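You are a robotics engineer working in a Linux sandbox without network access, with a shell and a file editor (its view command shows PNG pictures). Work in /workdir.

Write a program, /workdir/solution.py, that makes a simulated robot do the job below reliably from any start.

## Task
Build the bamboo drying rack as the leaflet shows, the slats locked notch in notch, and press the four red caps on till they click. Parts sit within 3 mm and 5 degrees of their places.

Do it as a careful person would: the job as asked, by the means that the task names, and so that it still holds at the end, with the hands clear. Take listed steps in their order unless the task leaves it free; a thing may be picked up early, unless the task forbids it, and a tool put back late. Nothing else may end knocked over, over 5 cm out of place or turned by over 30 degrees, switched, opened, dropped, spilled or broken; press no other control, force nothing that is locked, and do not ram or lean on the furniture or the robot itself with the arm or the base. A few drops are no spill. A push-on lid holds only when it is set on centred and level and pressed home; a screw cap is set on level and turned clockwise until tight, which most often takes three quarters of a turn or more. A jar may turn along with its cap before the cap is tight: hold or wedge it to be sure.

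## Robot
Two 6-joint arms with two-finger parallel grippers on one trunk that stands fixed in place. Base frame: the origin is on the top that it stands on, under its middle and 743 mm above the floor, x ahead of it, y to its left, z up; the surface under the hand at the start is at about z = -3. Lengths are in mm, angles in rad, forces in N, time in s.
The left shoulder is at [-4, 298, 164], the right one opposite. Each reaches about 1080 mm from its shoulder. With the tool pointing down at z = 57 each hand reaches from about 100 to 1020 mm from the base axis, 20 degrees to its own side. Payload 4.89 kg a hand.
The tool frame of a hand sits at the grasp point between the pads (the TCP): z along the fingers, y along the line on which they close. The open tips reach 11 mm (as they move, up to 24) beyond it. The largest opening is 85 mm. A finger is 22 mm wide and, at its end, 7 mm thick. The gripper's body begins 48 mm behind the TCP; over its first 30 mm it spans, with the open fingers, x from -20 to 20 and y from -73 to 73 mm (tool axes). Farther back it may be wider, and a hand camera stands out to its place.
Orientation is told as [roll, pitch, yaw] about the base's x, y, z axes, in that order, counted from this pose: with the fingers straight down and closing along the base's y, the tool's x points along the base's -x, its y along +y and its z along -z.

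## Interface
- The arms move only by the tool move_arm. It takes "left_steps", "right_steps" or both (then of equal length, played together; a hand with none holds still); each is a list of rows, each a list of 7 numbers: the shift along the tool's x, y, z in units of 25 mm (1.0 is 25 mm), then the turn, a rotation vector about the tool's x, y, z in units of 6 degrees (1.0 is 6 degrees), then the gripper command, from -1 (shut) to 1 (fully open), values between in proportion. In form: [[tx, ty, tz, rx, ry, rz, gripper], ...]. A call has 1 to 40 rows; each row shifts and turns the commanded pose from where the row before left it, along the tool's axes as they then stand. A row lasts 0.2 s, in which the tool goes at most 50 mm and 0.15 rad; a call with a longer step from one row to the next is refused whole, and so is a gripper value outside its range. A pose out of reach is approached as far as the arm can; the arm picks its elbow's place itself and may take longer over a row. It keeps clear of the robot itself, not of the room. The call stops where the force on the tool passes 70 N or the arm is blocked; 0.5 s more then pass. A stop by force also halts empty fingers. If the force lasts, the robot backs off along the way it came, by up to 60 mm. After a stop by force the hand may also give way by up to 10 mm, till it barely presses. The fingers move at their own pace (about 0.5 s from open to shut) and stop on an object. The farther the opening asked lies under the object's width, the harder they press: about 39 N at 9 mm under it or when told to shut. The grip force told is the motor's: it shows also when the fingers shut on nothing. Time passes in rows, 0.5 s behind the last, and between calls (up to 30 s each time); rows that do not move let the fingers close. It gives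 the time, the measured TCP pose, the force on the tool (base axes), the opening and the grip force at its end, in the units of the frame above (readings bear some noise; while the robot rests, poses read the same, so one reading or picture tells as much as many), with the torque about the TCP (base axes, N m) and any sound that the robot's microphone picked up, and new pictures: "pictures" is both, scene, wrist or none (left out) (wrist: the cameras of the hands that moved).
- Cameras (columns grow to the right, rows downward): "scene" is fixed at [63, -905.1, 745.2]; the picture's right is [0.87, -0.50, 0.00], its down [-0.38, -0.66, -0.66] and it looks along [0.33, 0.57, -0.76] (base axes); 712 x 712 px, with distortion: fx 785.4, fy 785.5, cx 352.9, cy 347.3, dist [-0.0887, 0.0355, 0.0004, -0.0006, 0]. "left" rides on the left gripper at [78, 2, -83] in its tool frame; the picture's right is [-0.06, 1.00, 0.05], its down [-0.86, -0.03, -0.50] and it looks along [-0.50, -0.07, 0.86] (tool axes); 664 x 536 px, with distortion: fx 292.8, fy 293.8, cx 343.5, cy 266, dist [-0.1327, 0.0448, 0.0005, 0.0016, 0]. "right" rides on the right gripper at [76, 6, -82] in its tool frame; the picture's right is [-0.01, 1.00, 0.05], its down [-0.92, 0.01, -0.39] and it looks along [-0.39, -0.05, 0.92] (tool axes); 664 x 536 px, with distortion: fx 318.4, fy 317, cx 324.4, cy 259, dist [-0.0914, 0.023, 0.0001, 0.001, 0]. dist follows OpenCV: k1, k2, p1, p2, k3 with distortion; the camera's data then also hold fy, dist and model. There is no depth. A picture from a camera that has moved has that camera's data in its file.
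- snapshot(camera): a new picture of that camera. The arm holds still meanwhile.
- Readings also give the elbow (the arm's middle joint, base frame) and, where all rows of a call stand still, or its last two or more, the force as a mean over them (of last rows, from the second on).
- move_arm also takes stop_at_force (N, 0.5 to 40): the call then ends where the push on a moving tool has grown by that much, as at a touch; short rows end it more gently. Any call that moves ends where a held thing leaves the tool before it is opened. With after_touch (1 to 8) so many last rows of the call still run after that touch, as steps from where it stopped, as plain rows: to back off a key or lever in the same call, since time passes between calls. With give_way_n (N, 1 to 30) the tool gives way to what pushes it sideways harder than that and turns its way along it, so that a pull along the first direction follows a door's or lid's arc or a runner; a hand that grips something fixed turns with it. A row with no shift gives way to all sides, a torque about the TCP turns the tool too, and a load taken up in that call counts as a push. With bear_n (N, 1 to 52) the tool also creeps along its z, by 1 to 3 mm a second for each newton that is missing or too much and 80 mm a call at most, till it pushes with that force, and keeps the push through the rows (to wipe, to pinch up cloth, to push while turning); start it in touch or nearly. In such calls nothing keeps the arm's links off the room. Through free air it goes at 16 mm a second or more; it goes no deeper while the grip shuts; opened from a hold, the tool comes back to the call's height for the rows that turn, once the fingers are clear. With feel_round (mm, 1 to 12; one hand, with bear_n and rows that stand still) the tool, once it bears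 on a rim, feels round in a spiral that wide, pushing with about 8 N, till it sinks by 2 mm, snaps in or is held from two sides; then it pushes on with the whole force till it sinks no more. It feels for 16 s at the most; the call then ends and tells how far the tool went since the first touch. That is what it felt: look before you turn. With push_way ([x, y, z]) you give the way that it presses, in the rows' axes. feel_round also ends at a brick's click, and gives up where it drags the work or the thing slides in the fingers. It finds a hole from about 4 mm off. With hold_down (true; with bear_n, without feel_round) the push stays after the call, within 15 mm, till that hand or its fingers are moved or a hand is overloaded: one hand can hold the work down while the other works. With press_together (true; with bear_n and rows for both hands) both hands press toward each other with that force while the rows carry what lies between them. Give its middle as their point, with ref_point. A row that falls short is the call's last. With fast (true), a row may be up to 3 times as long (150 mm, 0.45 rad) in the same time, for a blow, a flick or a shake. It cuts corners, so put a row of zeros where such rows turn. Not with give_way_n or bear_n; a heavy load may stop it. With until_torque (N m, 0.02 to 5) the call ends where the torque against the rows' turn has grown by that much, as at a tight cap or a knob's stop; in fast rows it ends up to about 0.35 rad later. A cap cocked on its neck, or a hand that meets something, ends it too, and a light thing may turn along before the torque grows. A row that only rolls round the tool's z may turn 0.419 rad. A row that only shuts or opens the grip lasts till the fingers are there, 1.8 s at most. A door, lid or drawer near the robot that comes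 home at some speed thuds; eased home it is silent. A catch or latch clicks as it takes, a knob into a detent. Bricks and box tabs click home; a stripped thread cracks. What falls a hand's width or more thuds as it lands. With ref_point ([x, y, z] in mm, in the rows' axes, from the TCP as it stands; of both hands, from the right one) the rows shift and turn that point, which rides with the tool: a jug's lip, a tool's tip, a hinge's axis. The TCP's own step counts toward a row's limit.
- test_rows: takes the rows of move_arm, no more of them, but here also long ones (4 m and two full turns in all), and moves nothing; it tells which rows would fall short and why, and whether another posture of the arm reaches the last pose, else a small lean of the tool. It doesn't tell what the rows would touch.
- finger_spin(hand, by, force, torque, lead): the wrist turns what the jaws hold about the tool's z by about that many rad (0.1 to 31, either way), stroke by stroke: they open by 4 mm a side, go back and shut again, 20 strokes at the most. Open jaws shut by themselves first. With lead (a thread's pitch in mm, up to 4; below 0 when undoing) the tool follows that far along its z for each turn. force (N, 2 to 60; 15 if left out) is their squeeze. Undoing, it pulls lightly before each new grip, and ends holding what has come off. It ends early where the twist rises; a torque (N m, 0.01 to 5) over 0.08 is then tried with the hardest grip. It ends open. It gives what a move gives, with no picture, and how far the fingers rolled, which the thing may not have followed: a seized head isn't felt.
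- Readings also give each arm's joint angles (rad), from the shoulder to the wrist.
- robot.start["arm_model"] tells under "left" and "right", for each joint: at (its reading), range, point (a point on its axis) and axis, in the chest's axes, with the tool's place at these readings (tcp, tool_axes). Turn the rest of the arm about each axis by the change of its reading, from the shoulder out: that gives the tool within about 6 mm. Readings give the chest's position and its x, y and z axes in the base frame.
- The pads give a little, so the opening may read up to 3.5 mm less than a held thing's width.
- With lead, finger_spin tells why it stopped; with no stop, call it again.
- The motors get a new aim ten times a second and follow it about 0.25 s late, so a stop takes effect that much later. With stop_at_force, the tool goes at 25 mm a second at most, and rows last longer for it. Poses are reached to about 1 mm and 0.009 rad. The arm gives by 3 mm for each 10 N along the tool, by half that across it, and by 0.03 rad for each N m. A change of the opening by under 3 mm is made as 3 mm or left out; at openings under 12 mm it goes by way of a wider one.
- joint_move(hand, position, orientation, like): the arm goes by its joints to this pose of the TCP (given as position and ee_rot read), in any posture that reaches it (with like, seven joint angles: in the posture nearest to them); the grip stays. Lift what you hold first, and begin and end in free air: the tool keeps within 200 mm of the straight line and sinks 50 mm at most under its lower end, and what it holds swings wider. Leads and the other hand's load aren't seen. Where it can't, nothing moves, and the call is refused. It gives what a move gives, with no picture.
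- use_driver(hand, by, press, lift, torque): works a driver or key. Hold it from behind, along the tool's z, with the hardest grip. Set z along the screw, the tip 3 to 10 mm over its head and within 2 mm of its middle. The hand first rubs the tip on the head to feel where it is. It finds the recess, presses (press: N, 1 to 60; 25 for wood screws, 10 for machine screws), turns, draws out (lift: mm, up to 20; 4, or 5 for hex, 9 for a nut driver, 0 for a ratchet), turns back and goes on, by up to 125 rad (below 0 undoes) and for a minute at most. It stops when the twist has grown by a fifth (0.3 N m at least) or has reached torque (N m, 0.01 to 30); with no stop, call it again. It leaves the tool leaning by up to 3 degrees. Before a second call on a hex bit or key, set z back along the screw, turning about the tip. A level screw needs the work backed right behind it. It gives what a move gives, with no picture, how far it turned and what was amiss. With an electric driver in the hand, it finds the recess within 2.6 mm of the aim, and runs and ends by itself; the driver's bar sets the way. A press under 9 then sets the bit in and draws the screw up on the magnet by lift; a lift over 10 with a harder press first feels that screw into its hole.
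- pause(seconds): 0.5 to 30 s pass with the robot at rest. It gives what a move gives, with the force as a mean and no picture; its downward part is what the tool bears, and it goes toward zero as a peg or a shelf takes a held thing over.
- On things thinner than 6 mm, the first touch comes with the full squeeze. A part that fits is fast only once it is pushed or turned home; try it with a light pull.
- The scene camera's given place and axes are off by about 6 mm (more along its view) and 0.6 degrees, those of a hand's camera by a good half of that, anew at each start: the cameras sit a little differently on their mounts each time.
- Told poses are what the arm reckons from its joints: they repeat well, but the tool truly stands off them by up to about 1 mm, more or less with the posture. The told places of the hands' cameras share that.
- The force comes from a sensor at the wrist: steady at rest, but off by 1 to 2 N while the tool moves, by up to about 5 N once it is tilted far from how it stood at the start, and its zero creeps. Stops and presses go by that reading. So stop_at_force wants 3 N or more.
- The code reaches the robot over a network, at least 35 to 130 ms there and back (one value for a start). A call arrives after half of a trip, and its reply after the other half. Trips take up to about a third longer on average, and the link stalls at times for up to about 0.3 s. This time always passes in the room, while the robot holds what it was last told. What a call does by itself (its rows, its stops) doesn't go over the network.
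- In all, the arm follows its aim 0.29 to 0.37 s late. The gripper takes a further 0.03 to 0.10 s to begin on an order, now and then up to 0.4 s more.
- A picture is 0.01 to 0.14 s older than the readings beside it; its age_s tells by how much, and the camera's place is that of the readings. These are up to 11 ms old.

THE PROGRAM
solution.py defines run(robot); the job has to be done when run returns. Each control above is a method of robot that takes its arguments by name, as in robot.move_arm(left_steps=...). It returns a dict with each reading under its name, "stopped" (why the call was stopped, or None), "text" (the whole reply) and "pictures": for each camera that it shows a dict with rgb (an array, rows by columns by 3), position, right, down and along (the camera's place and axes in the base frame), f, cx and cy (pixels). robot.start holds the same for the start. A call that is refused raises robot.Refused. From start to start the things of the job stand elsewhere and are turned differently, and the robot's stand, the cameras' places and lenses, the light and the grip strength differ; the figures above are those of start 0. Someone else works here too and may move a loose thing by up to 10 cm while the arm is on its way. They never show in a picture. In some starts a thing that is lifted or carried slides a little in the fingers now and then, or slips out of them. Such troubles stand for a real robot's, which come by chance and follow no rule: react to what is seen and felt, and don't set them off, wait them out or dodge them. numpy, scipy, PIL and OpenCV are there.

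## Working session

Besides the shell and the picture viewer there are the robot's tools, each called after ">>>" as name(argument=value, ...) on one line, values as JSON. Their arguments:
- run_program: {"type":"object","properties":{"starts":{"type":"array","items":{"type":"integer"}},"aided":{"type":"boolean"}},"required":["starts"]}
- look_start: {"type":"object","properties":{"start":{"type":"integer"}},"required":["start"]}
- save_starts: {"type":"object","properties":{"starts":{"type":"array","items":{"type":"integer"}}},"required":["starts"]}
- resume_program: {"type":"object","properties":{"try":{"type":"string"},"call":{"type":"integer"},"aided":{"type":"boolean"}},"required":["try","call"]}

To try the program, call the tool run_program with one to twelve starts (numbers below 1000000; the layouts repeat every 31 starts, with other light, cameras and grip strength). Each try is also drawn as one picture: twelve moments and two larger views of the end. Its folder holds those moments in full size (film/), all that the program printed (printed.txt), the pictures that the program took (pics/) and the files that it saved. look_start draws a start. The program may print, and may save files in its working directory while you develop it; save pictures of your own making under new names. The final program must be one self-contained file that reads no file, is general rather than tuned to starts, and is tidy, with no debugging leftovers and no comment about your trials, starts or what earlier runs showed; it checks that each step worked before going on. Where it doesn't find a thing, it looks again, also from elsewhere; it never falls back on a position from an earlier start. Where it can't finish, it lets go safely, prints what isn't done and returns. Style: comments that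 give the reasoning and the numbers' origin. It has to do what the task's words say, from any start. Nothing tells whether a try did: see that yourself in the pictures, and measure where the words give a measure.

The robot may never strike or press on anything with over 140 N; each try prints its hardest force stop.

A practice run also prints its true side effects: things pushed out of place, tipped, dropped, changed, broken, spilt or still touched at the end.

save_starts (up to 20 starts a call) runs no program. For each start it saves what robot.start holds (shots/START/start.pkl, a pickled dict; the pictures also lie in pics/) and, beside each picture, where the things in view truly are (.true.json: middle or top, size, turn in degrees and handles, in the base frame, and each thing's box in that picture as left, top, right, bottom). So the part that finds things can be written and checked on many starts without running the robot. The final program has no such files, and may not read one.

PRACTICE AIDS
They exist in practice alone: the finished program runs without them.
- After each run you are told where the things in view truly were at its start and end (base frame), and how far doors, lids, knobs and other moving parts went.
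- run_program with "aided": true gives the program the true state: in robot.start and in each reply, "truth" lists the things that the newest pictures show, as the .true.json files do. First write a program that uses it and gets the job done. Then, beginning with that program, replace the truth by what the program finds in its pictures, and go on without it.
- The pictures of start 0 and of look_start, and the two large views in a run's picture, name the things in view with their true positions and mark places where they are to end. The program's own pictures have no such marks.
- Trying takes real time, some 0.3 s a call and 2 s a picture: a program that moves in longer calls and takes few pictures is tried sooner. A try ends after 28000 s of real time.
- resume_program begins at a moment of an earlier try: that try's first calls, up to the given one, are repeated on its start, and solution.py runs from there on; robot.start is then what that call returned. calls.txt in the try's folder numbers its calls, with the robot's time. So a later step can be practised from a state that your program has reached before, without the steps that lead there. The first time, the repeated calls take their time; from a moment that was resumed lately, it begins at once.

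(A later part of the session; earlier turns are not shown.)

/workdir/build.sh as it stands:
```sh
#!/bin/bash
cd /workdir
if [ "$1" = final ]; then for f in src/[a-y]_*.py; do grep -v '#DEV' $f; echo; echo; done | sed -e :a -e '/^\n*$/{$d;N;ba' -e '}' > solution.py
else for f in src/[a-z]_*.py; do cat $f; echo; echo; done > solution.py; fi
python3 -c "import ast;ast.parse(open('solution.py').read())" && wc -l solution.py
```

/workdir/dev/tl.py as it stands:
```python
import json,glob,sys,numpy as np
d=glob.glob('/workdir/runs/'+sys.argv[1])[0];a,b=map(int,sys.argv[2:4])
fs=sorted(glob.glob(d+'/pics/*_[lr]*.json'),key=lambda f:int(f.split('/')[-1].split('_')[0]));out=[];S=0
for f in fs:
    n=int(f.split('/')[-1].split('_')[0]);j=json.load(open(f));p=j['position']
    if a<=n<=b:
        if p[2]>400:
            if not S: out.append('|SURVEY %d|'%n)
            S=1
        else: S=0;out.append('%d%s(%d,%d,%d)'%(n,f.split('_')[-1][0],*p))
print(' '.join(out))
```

>>> resume_program(try="039_start3101", call=240)

```text
start 3101: the program ran to its end; ended at 1096 s after 157 calls; force stops 0; side effects: none; picture: runs/046_start3101/film.png
truly, at the start (base frame, mm): rack frame middle [242.0, 23.0, 19.0], turned -97.0 degrees; long slat middle [275.0, -159.0, 0.0], turned -5.0 degrees; short slat middle [359.0, -349.0, 0.0], turned -21.0 degrees; long slat middle [292.0, -193.0, 0.0], turned -7.0 degrees; short slat middle [234.0, -367.0, 0.0], turned -2.0 degrees; long slat middle [264.0, -236.0, 0.0], turned -7.0 degrees; short slat middle [240.0, -411.0, 0.0], turned -6.0 degrees; long slat middle [205.0, -275.0, 0.0], turned -7.0 degrees; short slat middle [390.0, -452.0, 0.0], turned 0.0 degrees; top rail middle [418.0, 289.0, -2.0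], turned 171.0 degrees; top rail middle [234.0, 261.0, -2.0], turned -5.0 degrees; peg cap middle [420.0, 189.0, 0.0], turned 52.0 degrees; peg cap middle [422.0, 120.0, 0.0], turned -126.0 degrees; peg cap middle [386.0, 44.0, 0.0], turned 95.0 degrees; peg cap middle [396.0, -89.0, 0.0], turned 145.0 degrees; leaflet middle [565.0, -59.0, 125.0], turned -97.0 degrees
truly, at the end (base frame, mm): rack frame middle [243.0, 23.0, 19.0], turned -97.0 degrees; long slat middle [299.0, 16.0, 12.0], turned 83.0 degrees; short slat middle [234.0, -47.0, 17.0], turned -7.0 degrees; long slat middle [261.0, 21.0, 12.0], turned 83.0 degrees; short slat middle [240.0, 0.0, 17.0], turned -7.0 degrees; long slat middle [224.0, 26.0, 12.0], turned 83.0 degrees; short slat middle [245.0, 46.0, 17.0], turned -7.0 degrees; long slat middle [187.0, 30.0, 12.0], turned 83.0 degrees; short slat middle [251.0, 93.0, 17.0], turned -7.0 degrees; top rail middle [418.0, 289.0, -2.0], turned 171.0 degrees; top rail middle [234.0, 261.0, -2.0], turned -5.0 degrees; peg cap middle [420.0, 189.0, 0.0], turned 52.0 degrees; peg cap middle [422.0, 120.0, 0.0], turned -126.0 degrees; peg cap middle [386.0, 44.0, 0.0], turned 95.0 degrees; peg cap middle [396.0, -89.0, 0.0], turned 145.0 degrees; lid middle [315.0, -672.0, 444.0], turned -97.0 degrees
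039_start3101 240 14 -7.601878070744787 [8.1, 85.0]
short slat: no such part is in view
Not done. Still to fit: 2 x rail, 4 x cap
```

```bash
cd /workdir && grep -E 'hand over|any hold|set down|TROUBLE|!|real|held' runs/046_start3101/say.txt | cut -c1-150
```

```text
#0 TROUBLE no such part is in view
#101   any hold right short 1 [304.0 -438.4 -1.6] [37.8 4.1 29.4] [0.0 -10.0] berth 12.71 room 3.87
#104   hand over [320.0 -180.0 79.8] 25.00 25.00 [275.4 -159.6 -0.1]
#111   held [-0.5 -2.1 -0.2 -0.0 -2.7 2.2] 0.77 [0.1 0.2 0.1 3.0 1.4 3.7] 15.10 3
#123   set down [275.4 -159.6 -0.1] 0 -0.65
#145   held [-0.4 -0.3 -0.7 0.0 11.7 -3.3] 1.00 [0.2 0.1 1.1 3.0 28.8 1.5] 11.20 3
#157 real time 508.71 cpu 133.23
```

>>> resume_program(try="039_start3102", call=170)

```text
start 3102: the program ran to its end; ended at 850 s after 132 calls; force stops 0; side effects: none; picture: runs/047_start3102/film.png
truly, at the start (base frame, mm): rack frame middle [282.0, 53.0, 23.0], turned -2.0 degrees; long slat middle [323.0, -153.0, 2.0], turned -3.0 degrees; short slat middle [304.0, -326.0, 2.0], turned -2.0 degrees; long slat middle [321.0, -190.0, 2.0], turned 0.0 degrees; short slat middle [342.0, -388.0, 2.0], turned 178.0 degrees; long slat middle [308.0, -225.0, 2.0], turned 2.0 degrees; short slat middle [355.0, -427.0, 2.0], turned -1.0 degrees; long slat middle [488.0, -301.0, 2.0], turned -11.0 degrees; short slat middle [318.0, -481.0, 2.0], turned -176.0 degrees; top rail middle [340.0, 260.0, -1.0], turned -4.0 degrees; top rail middle [279.0, 216.0, -1.0], turned 0.0 degrees; peg cap middle [463.0, 305.0, 2.0], turned 55.0 degrees; peg cap middle [428.0, -112.0, 2.0], turned -86.0 degrees; peg cap middle [469.0, 101.0, 2.0], turned 98.0 degrees; peg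 cap middle [341.0, -97.0, 2.0], turned -6.0 degrees; leaflet middle [594.0, 10.0, 126.0], turned -93.0 degrees
truly, at the end (base frame, mm): rack frame middle [282.0, 53.0, 23.0], turned -2.0 degrees; long slat middle [284.0, 117.0, 14.0], turned -2.0 degrees; short slat middle [362.0, 51.0, 21.0], turned 88.0 degrees; long slat middle [283.0, 74.0, 14.0], turned -2.0 degrees; short slat middle [308.0, 52.0, 21.0], turned -92.0 degrees; long slat middle [281.0, 32.0, 14.0], turned -2.0 degrees; short slat middle [255.0, 54.0, 21.0], turned 88.0 degrees; long slat middle [279.0, -10.0, 14.0], turned -2.0 degrees; short slat middle [202.0, 56.0, 21.0], turned -92.0 degrees; top rail middle [340.0, 260.0, -1.0], turned -4.0 degrees; top rail middle [279.0, 216.0, -1.0], turned 0.0 degrees; peg cap middle [463.0, 305.0, 2.0], turned 55.0 degrees; peg cap middle [428.0, -112.0, 2.0], turned -86.0 degrees; peg cap middle [469.0, 101.0, 2.0], turned 98.0 degrees; peg cap middle [341.0, -97.0, 2.0], turned -6.0 degrees
039_start3102 170 14 -6.575143136747162 [85.0, 85.0]
short slat: no such part is in view
Not done. Still to fit: 2 x rail, 4 x cap
```

```bash
cd /workdir && grep -E 'any hold|set down|TROUBLE|!' runs/047_start3102/say.txt | cut -c1-150; ./build.sh final && python3 dev/lint.py; cp solution.py dev/final_v5.py; md5sum solution.py; diff dev/final_v4.py solution.py | grep -c '^[<>]'; df -h /workdir | tail -1
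```

```text
#0 TROUBLE no such part is in view
#98   any hold right short 0 [317.5 -480.0 1.9] [57.5 4.1 29.4] [0.0 -10.0] berth 22.60 room 3.65
#111   set down [322.7 -152.3 2.0] 0 -1.58
1789 solution.py
undefined set()
leftover 749     """A step didn't work; the text says what was seen or felt."""
leftover 1782     """Build the rack. In any case end with both hands empty and parked, and say what isn't done."""
no docstring: ['__init__', '__init__', '__init__', '__init__']
ae6ae71f714810c12cc49b406a3615e5  solution.py
119
/dev/vda        252G  9.0G   73G  11% /
```

>>> run_program(starts=[3108,3109,3110,3111,3112,3113])

```text
start 3108: the program ran to its end; ended at 1005 s after 390 calls; force stops 0; side effects: none; picture: runs/048_start3108/film.png
truly, at the start (base frame, mm): rack frame middle [331.0, 35.0, 25.0], turned -89.0 degrees; long slat middle [314.0, -163.0, 6.0], turned -5.0 degrees; short slat middle [371.0, -437.0, 6.0], turned -2.0 degrees; long slat middle [553.0, -337.0, 6.0], turned 7.0 degrees; short slat middle [408.0, -500.0, 6.0], turned 7.0 degrees; long slat middle [378.0, -244.0, 6.0], turned -1.0 degrees; short slat middle [284.0, -385.0, 6.0], turned -8.0 degrees; long slat middle [358.0, -281.0, 6.0], turned 1.0 degrees; short slat middle [378.0, -205.0, 6.0], turned -3.0 degrees; top rail middle [370.0, 281.0, 4.0], turned 14.0 degrees; top rail middle [454.0, 217.0, 4.0], turned -2.0 degrees; peg cap middle [509.0, 121.0, 6.0], turned -52.0 degrees; peg cap middle [462.0, -12.0, 6.0], turned 71.0 degrees; peg cap middle [498.0, 157.0, 6.0], turned -79.0 degrees; peg cap middle [505.0, -48.0, 6.0], turned 82.0 degrees; leaflet middle [638.0, -31.0, 131.0], turned -90.0 degrees
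truly, at the end (base frame, mm): rack frame middle [331.0, 34.0, 25.0], turned -89.0 degrees; long slat middle [389.0, 35.0, 18.0], turned 91.0 degrees; short slat middle [331.0, 58.0, 24.0], turned 1.0 degrees; long slat middle [274.0, 33.0, 18.0], turned 91.0 degrees; short slat middle [330.0, 106.0, 24.0], turned 1.0 degrees; long slat middle [351.0, 35.0, 18.0], turned 91.0 degrees; short slat middle [332.0, 10.0, 24.0], turned 1.0 degrees; long slat middle [312.0, 34.0, 18.0], turned 91.0 degrees; short slat middle [332.0, -38.0, 24.0], turned 1.0 degrees; top rail middle [235.0, 32.0, 37.0], turned -89.0 degrees; top rail middle [427.0, 35.0, 37.0], turned -89.0 degrees; peg cap middle [233.0, 151.0, 51.0], turned 66.0 degrees; peg cap middle [429.0, -82.0, 51.0], turned 26.0 degrees; peg cap middle [426.0, 153.0, 51.0], turned -25.0 degrees; peg cap middle [237.0, -85.0, 51.0], turned -44.0 degrees; lid middle [495.0, -757.0, 449.0], turned -81.0 degrees
short slat: the part, or something next to it, seems to have been moved
The rack is built and its four caps are pressed on.

start 3109: the program ran to its end; ended at 852 s after 334 calls; force stops 0; side effects: none; picture: runs/048_start3109/film.png
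truly, at the start (base frame, mm): rack frame middle [319.0, 64.0, 23.0], turned -84.0 degrees; long slat middle [281.0, -126.0, 2.0], turned -175.0 degrees; short slat middle [501.0, -292.0, 2.0], turned 8.0 degrees; long slat middle [312.0, -176.0, 2.0], turned 0.0 degrees; short slat middle [376.0, -342.0, 2.0], turned 1.0 degrees; long slat middle [326.0, -217.0, 2.0], turned 3.0 degrees; short slat middle [323.0, -393.0, 2.0], turned 5.0 degrees; long slat middle [404.0, -249.0, 2.0], turned 8.0 degrees; short slat middle [358.0, -439.0, 2.0], turned 9.0 degrees; top rail middle [369.0, 334.0, 0.0], turned 4.0 degrees; top rail middle [491.0, 295.0, 0.0], turned -161.0 degrees; peg cap middle [490.0, 210.0, 2.0], turned 103.0 degrees; peg cap middle [456.0, 130.0, 2.0], turned 64.0 degrees; peg cap middle [493.0, 94.0, 2.0], turned 142.0 degrees; peg cap middle [485.0, -101.0, 2.0], turned 55.0 degrees; leaflet middle [626.0, 36.0, 126.0], turned -85.0 degrees
truly, at the end (base frame, mm): rack frame middle [319.0, 64.0, 23.0], turned -84.0 degrees; long slat middle [383.0, 69.0, 14.0], turned 96.0 degrees; short slat middle [328.0, -16.0, 21.0], turned 6.0 degrees; long slat middle [341.0, 65.0, 15.0], turned 96.0 degrees; short slat middle [322.0, 37.0, 21.0], turned 6.0 degrees; long slat middle [299.0, 61.0, 15.0], turned 96.0 degrees; short slat middle [317.0, 90.0, 21.0], turned -174.0 degrees; long slat middle [256.0, 57.0, 14.0], turned 96.0 degrees; short slat middle [312.0, 143.0, 21.0], turned 6.0 degrees; top rail middle [214.0, 53.0, 36.0], turned -84.0 degrees; top rail middle [426.0, 74.0, 36.0], turned 96.0 degrees; peg cap middle [412.0, 203.0, 51.0], turned 156.0 degrees; peg cap middle [226.0, -76.0, 51.0], turned -49.0 degrees; peg cap middle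 [201.0, 182.0, 51.0], turned -91.0 degrees; peg cap middle [438.0, -55.0, 51.0], turned 18.0 degrees; lid middle [514.0, -616.0, 444.0], turned -85.0 degrees
The rack is built and its four caps are pressed on.

start 3110: the program ran to its end; ended at 1001 s after 365 calls; force stops 0; side effects: none; picture: runs/048_start3110/film.png
truly, at the start (base frame, mm): rack frame middle [322.0, -3.0, 28.0], turned -83.0 degrees; long slat middle [392.0, -179.0, 7.0], turned 17.0 degrees; short slat middle [391.0, -283.0, 7.0], turned -168.0 degrees; long slat middle [401.0, -241.0, 7.0], turned 6.0 degrees; short slat middle [369.0, -427.0, 7.0], turned 9.0 degrees; long slat middle [324.0, -380.0, 7.0], turned 9.0 degrees; short slat middle [414.0, -462.0, 7.0], turned 5.0 degrees; long slat middle [387.0, -326.0, 7.0], turned 7.0 degrees; short slat middle [399.0, -507.0, 7.0], turned -2.0 degrees; top rail middle [264.0, 217.0, 5.0], turned 15.0 degrees; top rail middle [312.0, 172.0, 5.0], turned 9.0 degrees; peg cap middle [454.0, 152.0, 7.0], turned 110.0 degrees; peg cap middle [452.0, 57.0, 7.0], turned 25.0 degrees; peg cap middle [508.0, -87.0, 7.0], turned -141.0 degrees; peg cap middle [482.0, -55.0, 7.0], turned -16.0 degrees; leaflet middle [623.0, -32.0, 132.0], turned -82.0 degrees
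truly, at the end (base frame, mm): rack frame middle [322.0, -2.0, 28.0], turned -82.0 degrees; long slat middle [382.0, 6.0, 19.0], turned 98.0 degrees; short slat middle [332.0, -76.0, 26.0], turned -172.0 degrees; long slat middle [342.0, 1.0, 19.0], turned 98.0 degrees; short slat middle [325.0, -27.0, 26.0], turned 8.0 degrees; long slat middle [302.0, -5.0, 19.0], turned -82.0 degrees; short slat middle [319.0, 23.0, 26.0], turned 8.0 degrees; long slat middle [262.0, -10.0, 19.0], turned 98.0 degrees; short slat middle [313.0, 73.0, 26.0], turned 8.0 degrees; top rail middle [222.0, -16.0, 40.0], turned -83.0 degrees; top rail middle [422.0, 11.0, 40.0], turned -83.0 degrees; peg cap middle [406.0, 133.0, 54.0], turned 163.0 degrees; peg cap middle [206.0, 106.0, 54.0], turned -180.0 degrees; peg cap middle [238.0, -137.0, 54.0], turned 98.0 degrees; peg cap middle [438.0, -111.0, 54.0], turned -57.0 degrees; lid middle [548.0, -690.0, 450.0], turned -82.0 degrees
The rack is built and its four caps are pressed on.

start 3111: the program ran to its end; ended at 1034 s after 394 calls; force stops 0; side effects: none; picture: runs/048_start3111/film.png
truly, at the start (base frame, mm): rack frame middle [247.0, -13.0, 26.0], turned -5.0 degrees; long slat middle [341.0, -183.0, 6.0], turned -2.0 degrees; short slat middle [363.0, -366.0, 6.0], turned -170.0 degrees; long slat middle [336.0, -229.0, 6.0], turned -1.0 degrees; short slat middle [284.0, -424.0, 6.0], turned -3.0 degrees; long slat middle [298.0, -460.0, 6.0], turned 175.0 degrees; short slat middle [326.0, -280.0, 6.0], turned 179.0 degrees; long slat middle [349.0, -312.0, 6.0], turned -1.0 degrees; short slat middle [338.0, -506.0, 6.0], turned -4.0 degrees; top rail middle [344.0, 232.0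, 4.0], turned 1.0 degrees; top rail middle [339.0, 124.0, 4.0], turned -7.0 degrees; peg cap middle [360.0, 167.0, 6.0], turned -106.0 degrees; peg cap middle [460.0, -68.0, 6.0], turned -14.0 degrees; peg cap middle [463.0, -136.0, 6.0], turned -165.0 degrees; peg cap middle [463.0, 67.0, 6.0], turned 122.0 degrees; leaflet middle [602.0, -67.0, 131.0], turned -91.0 degrees
truly, at the end (base frame, mm): rack frame middle [246.0, -12.0, 26.0], turned -5.0 degrees; long slat middle [252.0, 47.0, 18.0], turned -5.0 degrees; short slat middle [271.0, -14.0, 24.0], turned -95.0 degrees; long slat middle [248.0, 7.0, 18.0], turned -5.0 degrees; short slat middle [173.0, -5.0, 24.0], turned 85.0 degrees; long slat middle [241.0, -71.0, 18.0], turned -5.0 degrees; short slat middle [320.0, -20.0, 24.0], turned -95.0 degrees; long slat middle [244.0, -32.0, 18.0], turned -5.0 degrees; short slat middle [222.0, -10.0, 24.0], turned 85.0 degrees; top rail middle [237.0, -110.0, 38.0], turned -5.0 degrees; top rail middle [256.0, 86.0, 38.0], turned -5.0 degrees; peg cap middle [136.0, 97.0, 52.0], turned 36.0 degrees; peg cap middle [117.0, -99.0, 52.0], turned -171.0 degrees; peg cap middle [357.0, -122.0, 52.0], turned 162.0 degrees; peg cap middle [375.0, 75.0, 52.0], turned 144.0 degrees; pink food colour bottle middle [428.0, -705.0, 405.0], turned -91.0 degrees
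long slat: the part isn't where it was
The rack is built and its four caps are pressed on.

start 3112: the program ran to its end; ended at 960 s after 373 calls; force stops 0; side effects: none; picture: runs/048_start3112/film.png
truly, at the start (base frame, mm): rack frame middle [331.0, -35.0, 24.0], turned -80.0 degrees; long slat middle [368.0, -209.0, 5.0], turned 15.0 degrees; short slat middle [566.0, -469.0, 5.0], turned 21.0 degrees; long slat middle [338.0, -282.0, 5.0], turned 6.0 degrees; short slat middle [375.0, -452.0, 5.0], turned -6.0 degrees; long slat middle [351.0, -320.0, 5.0], turned 3.0 degrees; short slat middle [362.0, -512.0, 5.0], turned -23.0 degrees; long slat middle [473.0, -355.0, 5.0], turned 8.0 degrees; short slat middle [358.0, -402.0, 5.0], turned -172.0 degrees; top rail middle [419.0, 230.0, 3.0], turned 0.0 degrees; top rail middle [340.0, 151.0, 3.0], turned 8.0 degrees; peg cap middle [488.0, 59.0, 5.0], turned -42.0 degrees; peg cap middle [460.0, 94.0, 5.0], turned 2.0 degrees; peg cap middle [480.0, -92.0, 5.0], turned -18.0 degrees; peg cap middle [516.0, -117.0, 5.0], turned 85.0 degrees; leaflet middle [641.0, -53.0, 130.0], turned -82.0 degrees
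truly, at the end (base frame, mm): rack frame middle [332.0, -35.0, 24.0], turned -80.0 degrees; long slat middle [388.0, -25.0, 16.0], turned 100.0 degrees; short slat middle [320.0, 35.0, 22.0], turned 10.0 degrees; long slat middle [351.0, -32.0, 16.0], turned 100.0 degrees; short slat middle [336.0, -58.0, 22.0], turned 10.0 degrees; long slat middle [314.0, -38.0, 16.0], turned 100.0 degrees; short slat middle [328.0, -11.0, 22.0], turned 10.0 degrees; long slat middle [276.0, -45.0, 16.0], turned 100.0 degrees; short slat middle [344.0, -105.0, 22.0], turned -170.0 degrees; top rail middle [239.0, -51.0, 35.0], turned -80.0 degrees; top rail middle [425.0, -19.0, 35.0], turned -80.0 degrees; peg cap middle [219.0, 63.0, 49.0], turned 118.0 degrees; peg cap middle [405.0, 95.0, 49.0], turned 57.0 degrees; peg cap middle [445.0, -133.0, 49.0], turned -55.0 degrees; peg cap middle [258.0, -165.0, 49.0], turned -27.0 degrees
The rack is built and its four caps are pressed on.

start 3113: the program ran to its end; ended at 1374 s after 541 calls; force stops 0; side effects: none; picture: runs/048_start3113/film.png
truly, at the start (base frame, mm): rack frame middle [283.0, -109.0, 23.0], turned -91.0 degrees; long slat middle [233.0, -293.0, 3.0], turned -4.0 degrees; short slat middle [317.0, -372.0, 3.0], turned 171.0 degrees; long slat middle [291.0, -332.0, 3.0], turned -6.0 degrees; short slat middle [306.0, -519.0, 3.0], turned 5.0 degrees; long slat middle [302.0, -465.0, 3.0], turned 3.0 degrees; short slat middle [337.0, -546.0, 3.0], turned 6.0 degrees; long slat middle [295.0, -414.0, 3.0], turned -2.0 degrees; short slat middle [151.0, -612.0, 3.0], turned -9.0 degrees; top rail middle [343.0, 149.0, 2.0], turned 5.0 degrees; top rail middle [288.0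, 80.0, 2.0], turned 174.0 degrees; peg cap middle [418.0, -14.0, 3.0], turned 68.0 degrees; peg cap middle [442.0, -123.0, 3.0], turned -172.0 degrees; peg cap middle [407.0, -281.0, 3.0], turned -44.0 degrees; peg cap middle [420.0, -186.0, 3.0], turned 73.0 degrees; green food colour bottle middle [386.0, -981.0, 402.0], turned -73.0 degrees
truly, at the end (base frame, mm): rack frame middle [282.0, -110.0, 23.0], turned -91.0 degrees; long slat middle [263.0, -110.0, 15.0], turned -91.0 degrees; short slat middle [281.0, -184.0, 21.0], turned 179.0 degrees; long slat middle [224.0, -109.0, 15.0], turned -91.0 degrees; short slat middle [282.0, -135.0, 21.0], turned -1.0 degrees; long slat middle [302.0, -111.0, 15.0], turned -91.0 degrees; short slat middle [283.0, -86.0, 21.0], turned -1.0 degrees; long slat middle [341.0, -112.0, 15.0], turned -91.0 degrees; short slat middle [284.0, -36.0, 21.0], turned -1.0 degrees; top rail middle [184.0, -109.0, 35.0], turned -91.0 degrees; top rail middle [381.0, -112.0, 35.0], turned -91.0 degrees; peg cap middle [187.0, 11.0, 49.0], turned -132.0 degrees; peg cap middle [383.0, 8.0, 49.0], turned -120.0 degrees; peg cap middle [378.0, -232.0, 49.0], turned -90.0 degrees; peg cap middle [182.0, -228.0, 49.0], turned -126.0 degrees; light switch rocker middle [684.0, 206.0, 498.0], turned to 7.0 degrees (shut -7.0, open 7.0)
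truly, parts that move: light switch rocker turns from -7 (shut) to 7 (open) degrees: 7 at the start, 7 to 7 on the way, 7 at the end; sample box wall top turns from 90 (shut) to 0 (open) degrees: -0 at the start, -0 to -0 on the way, -0 at the end
long slat: the part isn't where it was
rail: the part has slipped out of the fingers
cap: the part doesn't lie in the fingers as it was taken
The rack is built and its four caps are pressed on.
```

```bash
cd /workdir && python3 dev/score.py <<'EOF'
3108 331 34 25 -89 389 35 18 91 331 58 24 1 274 33 18 91 330 106 24 1 351 35 18 91 332 10 24 1 312 34 18 91 332 -38 24 1 235 32 37 -89 427 35 37 -89 233 151 51 429 -82 51 426 153 51 237 -85 51
3109 319 64 23 -84 383 69 14 96 328 -16 21 6 341 65 15 96 322 37 21 6 299 61 15 96 317 90 21 -174 256 57 14 96 312 143 21 6 214 53 36 -84 426 74 36 96 412 203 51 226 -76 51 201 182 51 438 -55 51
3110 322 -2 28 -82 382 6 19 98 332 -76 26 -172 342 1 19 98 325 -27 26 8 302 -5 19 -82 319 23 26 8 262 -10 19 98 313 73 26 8 222 -16 40 -83 422 11 40 -83 406 133 54 206 106 54 238 -137 54 438 -111 54
3111 246 -12 26 -5 252 47 18 -5 271 -14 24 -95 248 7 18 -5 173 -5 24 85 241 -71 18 -5 320 -20 24 -95 244 -32 18 -5 222 -10 24 85 237 -110 38 -5 256 86 38 -5 136 97 52 117 -99 52 357 -122 52 375 75 52
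3112 332 -35 24 -80 388 -25 16 100 320 35 22 10 351 -32 16 100 336 -58 22 10 314 -38 16 100 328 -11 22 10 276 -45 16 100 344 -105 22 -170 239 -51 35 -80 425 -19 35 -80 219 63 49 405 95 49 445 -133 49 258 -165 49
3113 282 -110 23 -91 263 -110 15 -91 281 -184 21 179 224 -109 15 -91 282 -135 21 -1 302 -111 15 -91 283 -86 21 -1 341 -112 15 -91 284 -36 21 -1 184 -109 35 -91 381 -112 35 -91 187 11 49 383 8 49 378 -232 49 182 -228 49
EOF
grep -l "cap: the part doesn't lie" runs/*/printed.txt; python3 dev/tl.py 048_start3113 440 620
```

```text
3108 scale 0.964 worst mm: long 1.2 short 1.1 rail 0.8 cap 1.3; worst deg 0
3109 scale 1.063 worst mm: long 1.6 short 1.3 rail 1.3 cap 1.0; worst deg 0
3110 scale 1.007 worst mm: long 1.0 short 0.9 rail 0.8 cap 0.7; worst deg 1
3111 scale 0.986 worst mm: long 0.7 short 1.1 rail 0.7 cap 0.8; worst deg 0
3112 scale 0.947 worst mm: long 0.8 short 0.7 rail 0.5 cap 0.8; worst deg 0
3113 scale 0.982 worst mm: long 0.9 short 0.8 rail 1.0 cap 1.2; worst deg 0
runs/016_start33/printed.txt
runs/017_start32/printed.txt
runs/017_start35/printed.txt
runs/020_start162/printed.txt
runs/023_start317/printed.txt
runs/039_start3101/printed.txt
runs/039_start3105/printed.txt
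runs/048_start3113/printed.txt
444r(321,-175,219) 448r(338,-190,208) 450r(338,-190,128) 454r(248,-242,181) 467r(260,-246,218) 471r(337,-19,208) 473r(337,-19,129) 477r(336,-43,182) |SURVEY 511| 534r(363,-302,216) 536r(258,-319,215) 537r(257,-320,217) 539r(211,-418,217) 541r(263,-510,216) 543r(369,-520,216) 547r(360,-128,210) 549r(360,-128,133) 550r(358,-127,130) 554r(336,-42,181) 568r(327,-50,218) 572r(245,-417,207) 574r(245,-417,127) 575r(246,-416,130) 580r(224,-43,183) 581r(223,-44,183) 593r(228,-57,218)
```

View /workdir/runs/048_start3113/film.png

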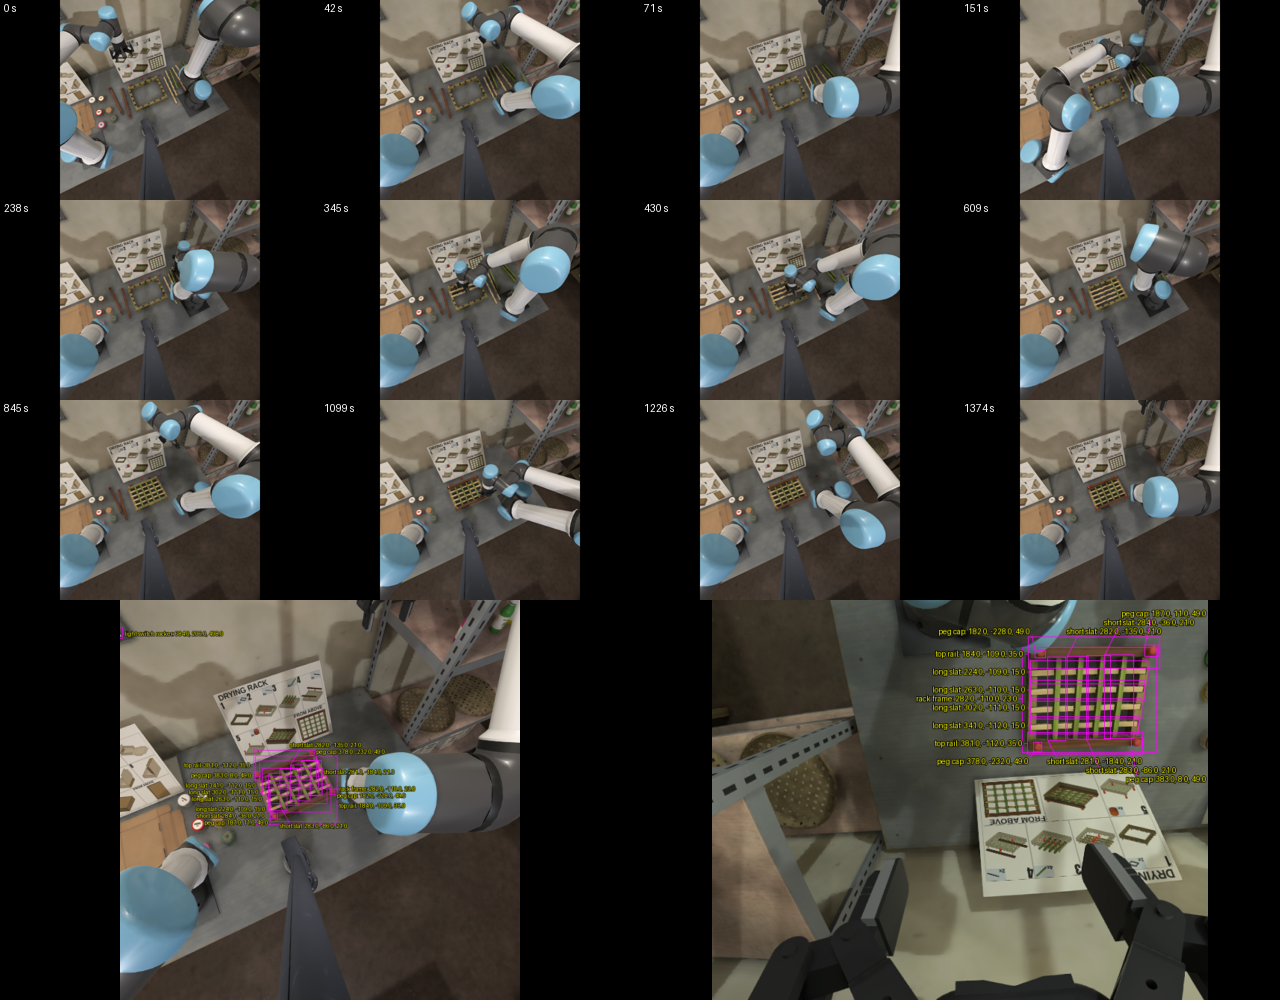

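>>> run_program(starts=[3114,3115,3116,3117,3118,3119])

```text
start 3114: the program ran to its end; ended at 1033 s after 387 calls; force stops 0; side effects: none; picture: runs/049_start3114/film.png
truly, at the start (base frame, mm): rack frame middle [276.0, -103.0, 23.0], turned -90.0 degrees; long slat middle [294.0, -520.0, 3.0], turned -171.0 degrees; short slat middle [244.0, -400.0, 3.0], turned -167.0 degrees; long slat middle [305.0, -348.0, 3.0], turned -1.0 degrees; short slat middle [305.0, -288.0, 3.0], turned 178.0 degrees; long slat middle [346.0, -473.0, 3.0], turned -177.0 degrees; short slat middle [359.0, -560.0, 3.0], turned 0.0 degrees; long slat middle [401.0, -417.0, 3.0], turned 9.0 degrees; short slat middle [326.0, -627.0, 3.0], turned -3.0 degrees; top rail middle [239.0, 115.0, 1.0], turned 0.0 degrees; top rail middle [309.0, 71.0, 1.0], turned -1.0 degrees; peg cap middle [278.0, 150.0, 3.0], turned -78.0 degrees; peg cap middle [423.0, -106.0, 3.0], turned 6.0 degrees; peg cap middle [422.0, -188.0, 3.0], turned 11.0 degrees; peg cap middle [423.0, -228.0, 3.0], turned -141.0 degrees; pink food colour bottle middle [421.0, -803.0, 402.0], turned -88.0 degrees
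truly, at the end (base frame, mm): rack frame middle [276.0, -106.0, 23.0], turned -89.0 degrees; long slat middle [257.0, -106.0, 15.0], turned 91.0 degrees; short slat middle [276.0, -81.0, 21.0], turned -179.0 degrees; long slat middle [217.0, -107.0, 15.0], turned 91.0 degrees; short slat middle [277.0, -181.0, 21.0], turned -179.0 degrees; long slat middle [296.0, -106.0, 15.0], turned 91.0 degrees; short slat middle [277.0, -131.0, 21.0], turned 1.0 degrees; long slat middle [336.0, -105.0, 15.0], turned 91.0 degrees; short slat middle [275.0, -32.0, 21.0], turned 1.0 degrees; top rail middle [177.0, -107.0, 35.0], turned -89.0 degrees; top rail middle [376.0, -105.0, 35.0], turned -89.0 degrees; peg cap middle [175.0, 14.0, 50.0], turned 79.0 degrees; peg cap middle [374.0, 16.0, 50.0], turned 55.0 degrees; peg cap middle [179.0, -228.0, 50.0], turned 168.0 degrees; peg cap middle [377.0, -226.0, 50.0], turned 173.0 degrees
The rack is built and its four caps are pressed on.

start 3115: the program ran to its end; ended at 1062 s after 403 calls; force stops 0; side effects: none; picture: runs/049_start3115/film.png
truly, at the start (base frame, mm): rack frame middle [273.0, 20.0, 19.0], turned -102.0 degrees; long slat middle [234.0, -154.0, -1.0], turned 166.0 degrees; short slat middle [280.0, -251.0, -1.0], turned 169.0 degrees; long slat middle [256.0, -210.0, -1.0], turned -8.0 degrees; short slat middle [227.0, -365.0, -1.0], turned -12.0 degrees; long slat middle [294.0, -320.0, -1.0], turned 172.0 degrees; short slat middle [265.0, -432.0, -1.0], turned -9.0 degrees; long slat middle [267.0, -283.0, -1.0], turned -9.0 degrees; short slat middle [336.0, -495.0, -1.0], turned -16.0 degrees; top rail middle [449.0, 259.0, -3.0], turned -7.0 degrees; top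 rail middle [361.0, 215.0, -3.0], turned -15.0 degrees; peg cap middle [416.0, 48.0, -1.0], turned 71.0 degrees; peg cap middle [470.0, 109.0, -1.0], turned -82.0 degrees; peg cap middle [431.0, -147.0, -1.0], turned 137.0 degrees; peg cap middle [380.0, -157.0, -1.0], turned 161.0 degrees; leaflet middle [570.0, -95.0, 124.0], turned -101.0 degrees
truly, at the end (base frame, mm): rack frame middle [274.0, 20.0, 19.0], turned -102.0 degrees; long slat middle [333.0, 7.0, 11.0], turned -102.0 degrees; short slat middle [258.0, -53.0, 17.0], turned 168.0 degrees; long slat middle [294.0, 15.0, 11.0], turned 78.0 degrees; short slat middle [269.0, -4.0, 17.0], turned -12.0 degrees; long slat middle [216.0, 33.0, 11.0], turned -102.0 degrees; short slat middle [279.0, 44.0, 17.0], turned -12.0 degrees; long slat middle [255.0, 24.0, 11.0], turned 78.0 degrees; short slat middle [290.0, 93.0, 17.0], turned -12.0 degrees; top rail middle [177.0, 41.0, 31.0], turned -102.0 degrees; top rail middle [372.0, -1.0, 31.0], turned -102.0 degrees; peg cap middle [397.0, 118.0, 45.0], turned 103.0 degrees; peg cap middle [202.0, 159.0, 45.0], turned 32.0 degrees; peg cap middle [151.0, -78.0, 45.0], turned -10.0 degrees; peg cap middle [346.0, -120.0, 45.0], turned 103.0 degrees; lid middle [309.0, -683.0, 442.0], turned -100.0 degrees
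The rack is built and its four caps are pressed on.

start 3116: the program ran to its end; ended at 1258 s after 463 calls; force stops 0; side effects: none; picture: runs/049_start3116/film.png
truly, at the start (base frame, mm): rack frame middle [355.0, -50.0, 26.0], turned -81.0 degrees; long slat middle [386.0, -226.0, 5.0], turned 7.0 degrees; short slat middle [401.0, -392.0, 5.0], turned 9.0 degrees; long slat middle [369.0, -267.0, 5.0], turned 8.0 degrees; short slat middle [325.0, -442.0, 5.0], turned 6.0 degrees; long slat middle [398.0, -308.0, 5.0], turned 5.0 degrees; short slat middle [370.0, -496.0, 5.0], turned 7.0 degrees; long slat middle [416.0, -353.0, 5.0], turned 6.0 degrees; short slat middle [424.0, -526.0, 5.0], turned -177.0 degrees; top rail middle [356.0, 199.0, 3.0], turned 3.0 degrees; top rail middle [343.0, 142.0, 3.0], turned 7.0 degrees; peg cap middle [500.0, 9.0, 5.0], turned 91.0 degrees; peg cap middle [520.0, -169.0, 5.0], turned -149.0 degrees; peg cap middle [496.0, 71.0, 5.0], turned -72.0 degrees; peg cap middle [510.0, -111.0, 5.0], turned 95.0 degrees; leaflet middle [637.0, -74.0, 129.0], turned -84.0 degrees
truly, at the end (base frame, mm): rack frame middle [355.0, -50.0, 26.0], turned -82.0 degrees; long slat middle [419.0, -41.0, 18.0], turned 98.0 degrees; short slat middle [368.0, -130.0, 24.0], turned 8.0 degrees; long slat middle [377.0, -47.0, 18.0], turned 98.0 degrees; short slat middle [359.0, -77.0, 24.0], turned -172.0 degrees; long slat middle [334.0, -54.0, 18.0], turned 98.0 degrees; short slat middle [351.0, -24.0, 24.0], turned -172.0 degrees; long slat middle [291.0, -60.0, 18.0], turned 99.0 degrees; short slat middle [344.0, 29.0, 24.0], turned -172.0 degrees; top rail middle [249.0, -65.0, 39.0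], turned -82.0 degrees; top rail middle [463.0, -35.0, 39.0], turned -81.0 degrees; peg cap middle [230.0, 64.0, 55.0], turned -92.0 degrees; peg cap middle [481.0, -165.0, 55.0], turned 169.0 degrees; peg cap middle [443.0, 96.0, 55.0], turned -3.0 degrees; peg cap middle [268.0, -196.0, 55.0], turned -13.0 degrees; pink food colour bottle middle [532.0, -727.0, 402.0], turned -84.0 degrees
long slat: the part has slipped out of the fingers
cap: the part isn't where it was
The rack is built and its four caps are pressed on.

start 3117: the program ran to its end; ended at 1319 s after 487 calls; force stops 0; side effects: none; picture: runs/049_start3117/film.png
truly, at the start (base frame, mm): rack frame middle [227.0, 35.0, 19.0], turned -86.0 degrees; long slat middle [450.0, -456.0, 0.0], turned 14.0 degrees; short slat middle [264.0, -340.0, 0.0], turned 10.0 degrees; long slat middle [318.0, -203.0, 0.0], turned 5.0 degrees; short slat middle [388.0, -368.0, 0.0], turned 16.0 degrees; long slat middle [288.0, 305.0, 0.0], turned 9.0 degrees; short slat middle [472.0, -400.0, 0.0], turned 9.0 degrees; long slat middle [425.0, -278.0, 0.0], turned 10.0 degrees; short slat middle [318.0, -130.0, 0.0], turned 22.0 degrees; top rail middle [358.0, -234.0, -2.0], turned -177.0 degrees; top rail middle [288.0, 234.0, -2.0], turned -8.0 degrees; peg cap middle [385.0, 158.0, 0.0], turned 110.0 degrees; peg cap middle [418.0, 135.0, 0.0], turned 83.0 degrees; peg cap middle [424.0, -26.0, 0.0], turned 91.0 degrees; peg cap middle [441.0, 14.0, 0.0], turned 76.0 degrees; leaflet middle [581.0, 12.0, 125.0], turned -82.0 degrees
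truly, at the end (base frame, mm): rack frame middle [227.0, 35.0, 19.0], turned -86.0 degrees; long slat middle [170.0, 32.0, 12.0], turned 94.0 degrees; short slat middle [222.0, 107.0, 17.0], turned -176.0 degrees; long slat middle [284.0, 40.0, 12.0], turned 94.0 degrees; short slat middle [228.0, 11.0, 17.0], turned 4.0 degrees; long slat middle [208.0, 34.0, 12.0], turned 94.0 degrees; short slat middle [225.0, 59.0, 17.0], turned -176.0 degrees; long slat middle [246.0, 37.0, 12.0], turned 94.0 degrees; short slat middle [232.0, -36.0, 17.0], turned 4.0 degrees; top rail middle [132.0, 28.0, 31.0], turned -86.0 degrees; top rail middle [322.0, 43.0, 31.0], turned -86.0 degrees; peg cap middle [314.0, 158.0, 45.0], turned 160.0 degrees; peg cap middle [124.0, 144.0, 45.0], turned -138.0 degrees; peg cap middle [331.0, -73.0, 45.0], turned 51.0 degrees; peg cap middle [141.0, -87.0, 45.0], turned -75.0 degrees; lid middle [506.0, -642.0, 444.0], turned -83.0 degrees
long slat: the part isn't where it was
long slat: the part has slipped out of the fingers
The rack is built and its four caps are pressed on.

start 3118: the program ran to its end; ended at 1057 s after 402 calls; force stops 0; side effects: none; picture: runs/049_start3118/film.png
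truly, at the start (base frame, mm): rack frame middle [335.0, 44.0, 24.0], turned -89.0 degrees; long slat middle [401.0, -343.0, 2.0], turned 2.0 degrees; short slat middle [348.0, -305.0, 2.0], turned 4.0 degrees; long slat middle [254.0, -185.0, 2.0], turned 1.0 degrees; short slat middle [332.0, -140.0, 2.0], turned 0.0 degrees; long slat middle [379.0, -225.0, 2.0], turned -1.0 degrees; short slat middle [392.0, -392.0, 2.0], turned 0.0 degrees; long slat middle [253.0, -269.0, 2.0], turned 1.0 degrees; short slat middle [309.0, -466.0, 2.0], turned 5.0 degrees; top rail middle [394.0, 295.0, 0.0], turned 7.0 degrees; top rail middle [355.0, 236.0, 0.0], turned 0.0 degrees; peg cap middle [488.0, -22.0, 2.0], turned 6.0 degrees; peg cap middle [496.0, 144.0, 2.0], turned 74.0 degrees; peg cap middle [494.0, 184.0, 2.0], turned 66.0 degrees; peg cap middle [487.0, 19.0, 2.0], turned 68.0 degrees; leaflet middle [631.0, -10.0, 127.0], turned -90.0 degrees
truly, at the end (base frame, mm): rack frame middle [335.0, 44.0, 24.0], turned -89.0 degrees; long slat middle [272.0, 42.0, 15.0], turned 91.0 degrees; short slat middle [336.0, 18.0, 21.0], turned 1.0 degrees; long slat middle [356.0, 45.0, 15.0], turned -89.0 degrees; short slat middle [336.0, -35.0, 21.0], turned 1.0 degrees; long slat middle [399.0, 45.0, 15.0], turned 91.0 degrees; short slat middle [335.0, 70.0, 21.0], turned 1.0 degrees; long slat middle [314.0, 43.0, 15.0], turned 91.0 degrees; short slat middle [333.0, 123.0, 21.0], turned 1.0 degrees; top rail middle [231.0, 42.0, 36.0], turned -89.0 degrees; top rail middle [441.0, 46.0, 36.0], turned -89.0 degrees; peg cap middle [443.0, -83.0, 51.0], turned -26.0 degrees; peg cap middle [228.0, 170.0, 51.0], turned -168.0 degrees; peg cap middle [438.0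, 174.0, 51.0], turned 114.0 degrees; peg cap middle [232.0, -86.0, 51.0], turned -51.0 degrees; empty pink food colour bottle middle [486.0, -736.0, 400.0], turned -81.0 degrees
long slat: the part isn't where it was
The rack is built and its four caps are pressed on.

start 3119: the program ran to its end; ended at 997 s after 368 calls; force stops 0; side effects: none; picture: runs/049_start3119/film.png
truly, at the start (base frame, mm): rack frame middle [297.0, 16.0, 22.0], turned -84.0 degrees; long slat middle [296.0, -187.0, 2.0], turned 10.0 degrees; short slat middle [343.0, -346.0, 2.0], turned 5.0 degrees; long slat middle [369.0, -222.0, 2.0], turned 7.0 degrees; short slat middle [383.0, -375.0, 2.0], turned 4.0 degrees; long slat middle [355.0, -270.0, 2.0], turned 12.0 degrees; short slat middle [493.0, -398.0, 2.0], turned 10.0 degrees; long slat middle [372.0, -304.0, 2.0], turned 9.0 degrees; short slat middle [417.0, -492.0, 2.0], turned 12.0 degrees; top rail middle [238.0, 258.0, 0.0], turned -2.0 degrees; top rail middle [299.0, 193.0, 0.0], turned 6.0 degrees; peg cap middle [434.0, -14.0, 2.0], turned 141.0 degrees; peg cap middle [466.0, -142.0, 2.0], turned 161.0 degrees; peg cap middle [425.0, 131.0, 2.0], turned -163.0 degrees; peg cap middle [461.0, 57.0, 2.0], turned 101.0 degrees; leaflet middle [599.0, -9.0, 127.0], turned -81.0 degrees
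truly, at the end (base frame, mm): rack frame middle [298.0, 15.0, 22.0], turned -84.0 degrees; long slat middle [357.0, 21.0, 14.0], turned 96.0 degrees; short slat middle [305.0, -59.0, 20.0], turned 6.0 degrees; long slat middle [318.0, 17.0, 14.0], turned 96.0 degrees; short slat middle [301.0, -10.0, 20.0], turned 6.0 degrees; long slat middle [278.0, 13.0, 14.0], turned 96.0 degrees; short slat middle [295.0, 40.0, 20.0], turned 6.0 degrees; long slat middle [239.0, 9.0, 14.0], turned 96.0 degrees; short slat middle [291.0, 89.0, 20.0], turned 6.0 degrees; top rail middle [200.0, 6.0, 34.0], turned -84.0 degrees; top rail middle [396.0, 25.0, 34.0], turned -84.0 degrees; peg cap middle [211.0, -115.0, 48.0], turned 28.0 degrees; peg cap middle [408.0, -95.0, 48.0], turned 121.0 degrees; peg cap middle [384.0, 145.0, 48.0], turned -109.0 degrees; peg cap middle [187.0, 125.0, 48.0], turned -100.0 degrees; light switch rocker middle [656.0, 384.0, 497.0], turned to 7.0 degrees (shut -7.0, open 7.0)
truly, parts that move: light switch rocker turns from -7 (shut) to 7 (open) degrees: 7 at the start, 7 to 7 on the way, 7 at the end
The rack is built and its four caps are pressed on.
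```

```bash
cd /workdir && python3 dev/score.py <<'EOF'
3114 276 -106 23 -89 257 -106 15 91 276 -81 21 -179 217 -107 15 91 277 -181 21 -179 296 -106 15 91 277 -131 21 1 336 -105 15 91 275 -32 21 1 177 -107 35 -89 376 -105 35 -89 175 14 50 374 16 50 179 -228 50 377 -226 50
3115 274 20 19 -102 333 7 11 -102 258 -53 17 168 294 15 11 78 269 -4 17 -12 216 33 11 -102 279 44 17 -12 255 24 11 78 290 93 17 -12 177 41 31 -102 372 -1 31 -102 397 118 45 202 159 45 151 -78 45 346 -120 45
3116 355 -50 26 -82 419 -41 18 98 368 -130 24 8 377 -47 18 98 359 -77 24 -172 334 -54 18 98 351 -24 24 -172 291 -60 18 99 344 29 24 -172 249 -65 39 -82 463 -35 39 -81 230 64 55 481 -165 55 443 96 55 268 -196 55
3117 227 35 19 -86 170 32 12 94 222 107 17 -176 284 40 12 94 228 11 17 4 208 34 12 94 225 59 17 -176 246 37 12 94 232 -36 17 4 132 28 31 -86 322 43 31 -86 314 158 45 124 144 45 331 -73 45 141 -87 45
3118 335 44 24 -89 272 42 15 91 336 18 21 1 356 45 15 -89 336 -35 21 1 399 45 15 91 335 70 21 1 314 43 15 91 333 123 21 1 231 42 36 -89 441 46 36 -89 443 -83 51 228 170 51 438 174 51 232 -86 51
3119 298 15 22 -84 357 21 14 96 305 -59 20 6 318 17 14 96 301 -10 20 6 278 13 14 96 295 40 20 6 239 9 14 96 291 89 20 6 200 6 34 -84 396 25 34 -84 211 -115 48 408 -95 48 384 145 48 187 125 48
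EOF
md5sum solution.py dev/final_v5.py runs/048_start3108/solution.py runs/049_start3119/solution.py; python3 dev/lint.py; grep -nE '#DEV|open\(|pickle|truth|say\(' solution.py; python3 - <<'EOF'
from PIL import Image
import numpy as np
Image.fromarray(np.hstack([np.array(Image.open('runs/048_start3113/pics/%d_right.png'%n).convert('RGB')) for n in (477,593)])).save('v/m.png')
EOF
```

```text
3114 scale 0.994 worst mm: long 0.9 short 0.7 rail 0.7 cap 1.5; worst deg 0
3115 scale 0.996 worst mm: long 1.0 short 0.4 rail 0.6 cap 0.8; worst deg 0
3116 scale 1.078 worst mm: long 1.1 short 1.3 rail 1.4 cap 1.3; worst deg 1
3117 scale 0.952 worst mm: long 1.4 short 0.8 rail 1.1 cap 1.6; worst deg 0
3118 scale 1.052 worst mm: long 1.1 short 1.1 rail 1.3 cap 0.9; worst deg 0
3119 scale 0.989 worst mm: long 0.3 short 0.7 rail 0.9 cap 0.7; worst deg 0
ae6ae71f714810c12cc49b406a3615e5  solution.py
ae6ae71f714810c12cc49b406a3615e5  dev/final_v5.py
ae6ae71f714810c12cc49b406a3615e5  runs/048_start3108/solution.py
ae6ae71f714810c12cc49b406a3615e5  runs/049_start3119/solution.py
undefined set()
leftover 749     """A step didn't work; the text says what was seen or felt."""
leftover 1782     """Build the rack. In any case end with both hands empty and parked, and say what isn't done."""
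no docstring: ['__init__', '__init__', '__init__', '__init__']
```

View /workdir/v/m.png

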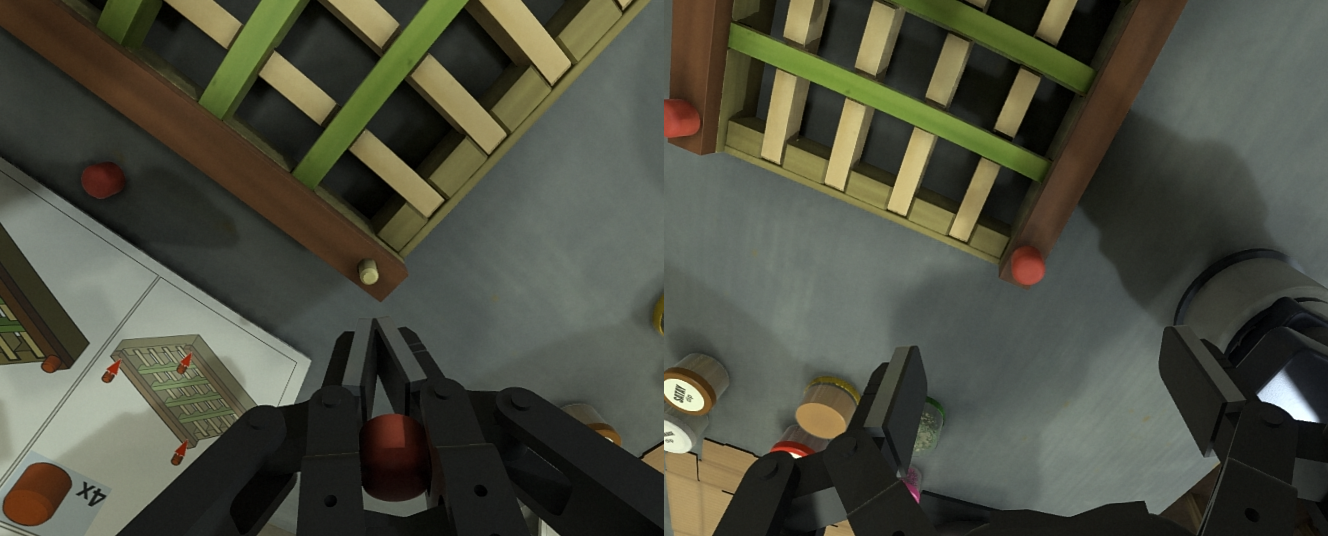

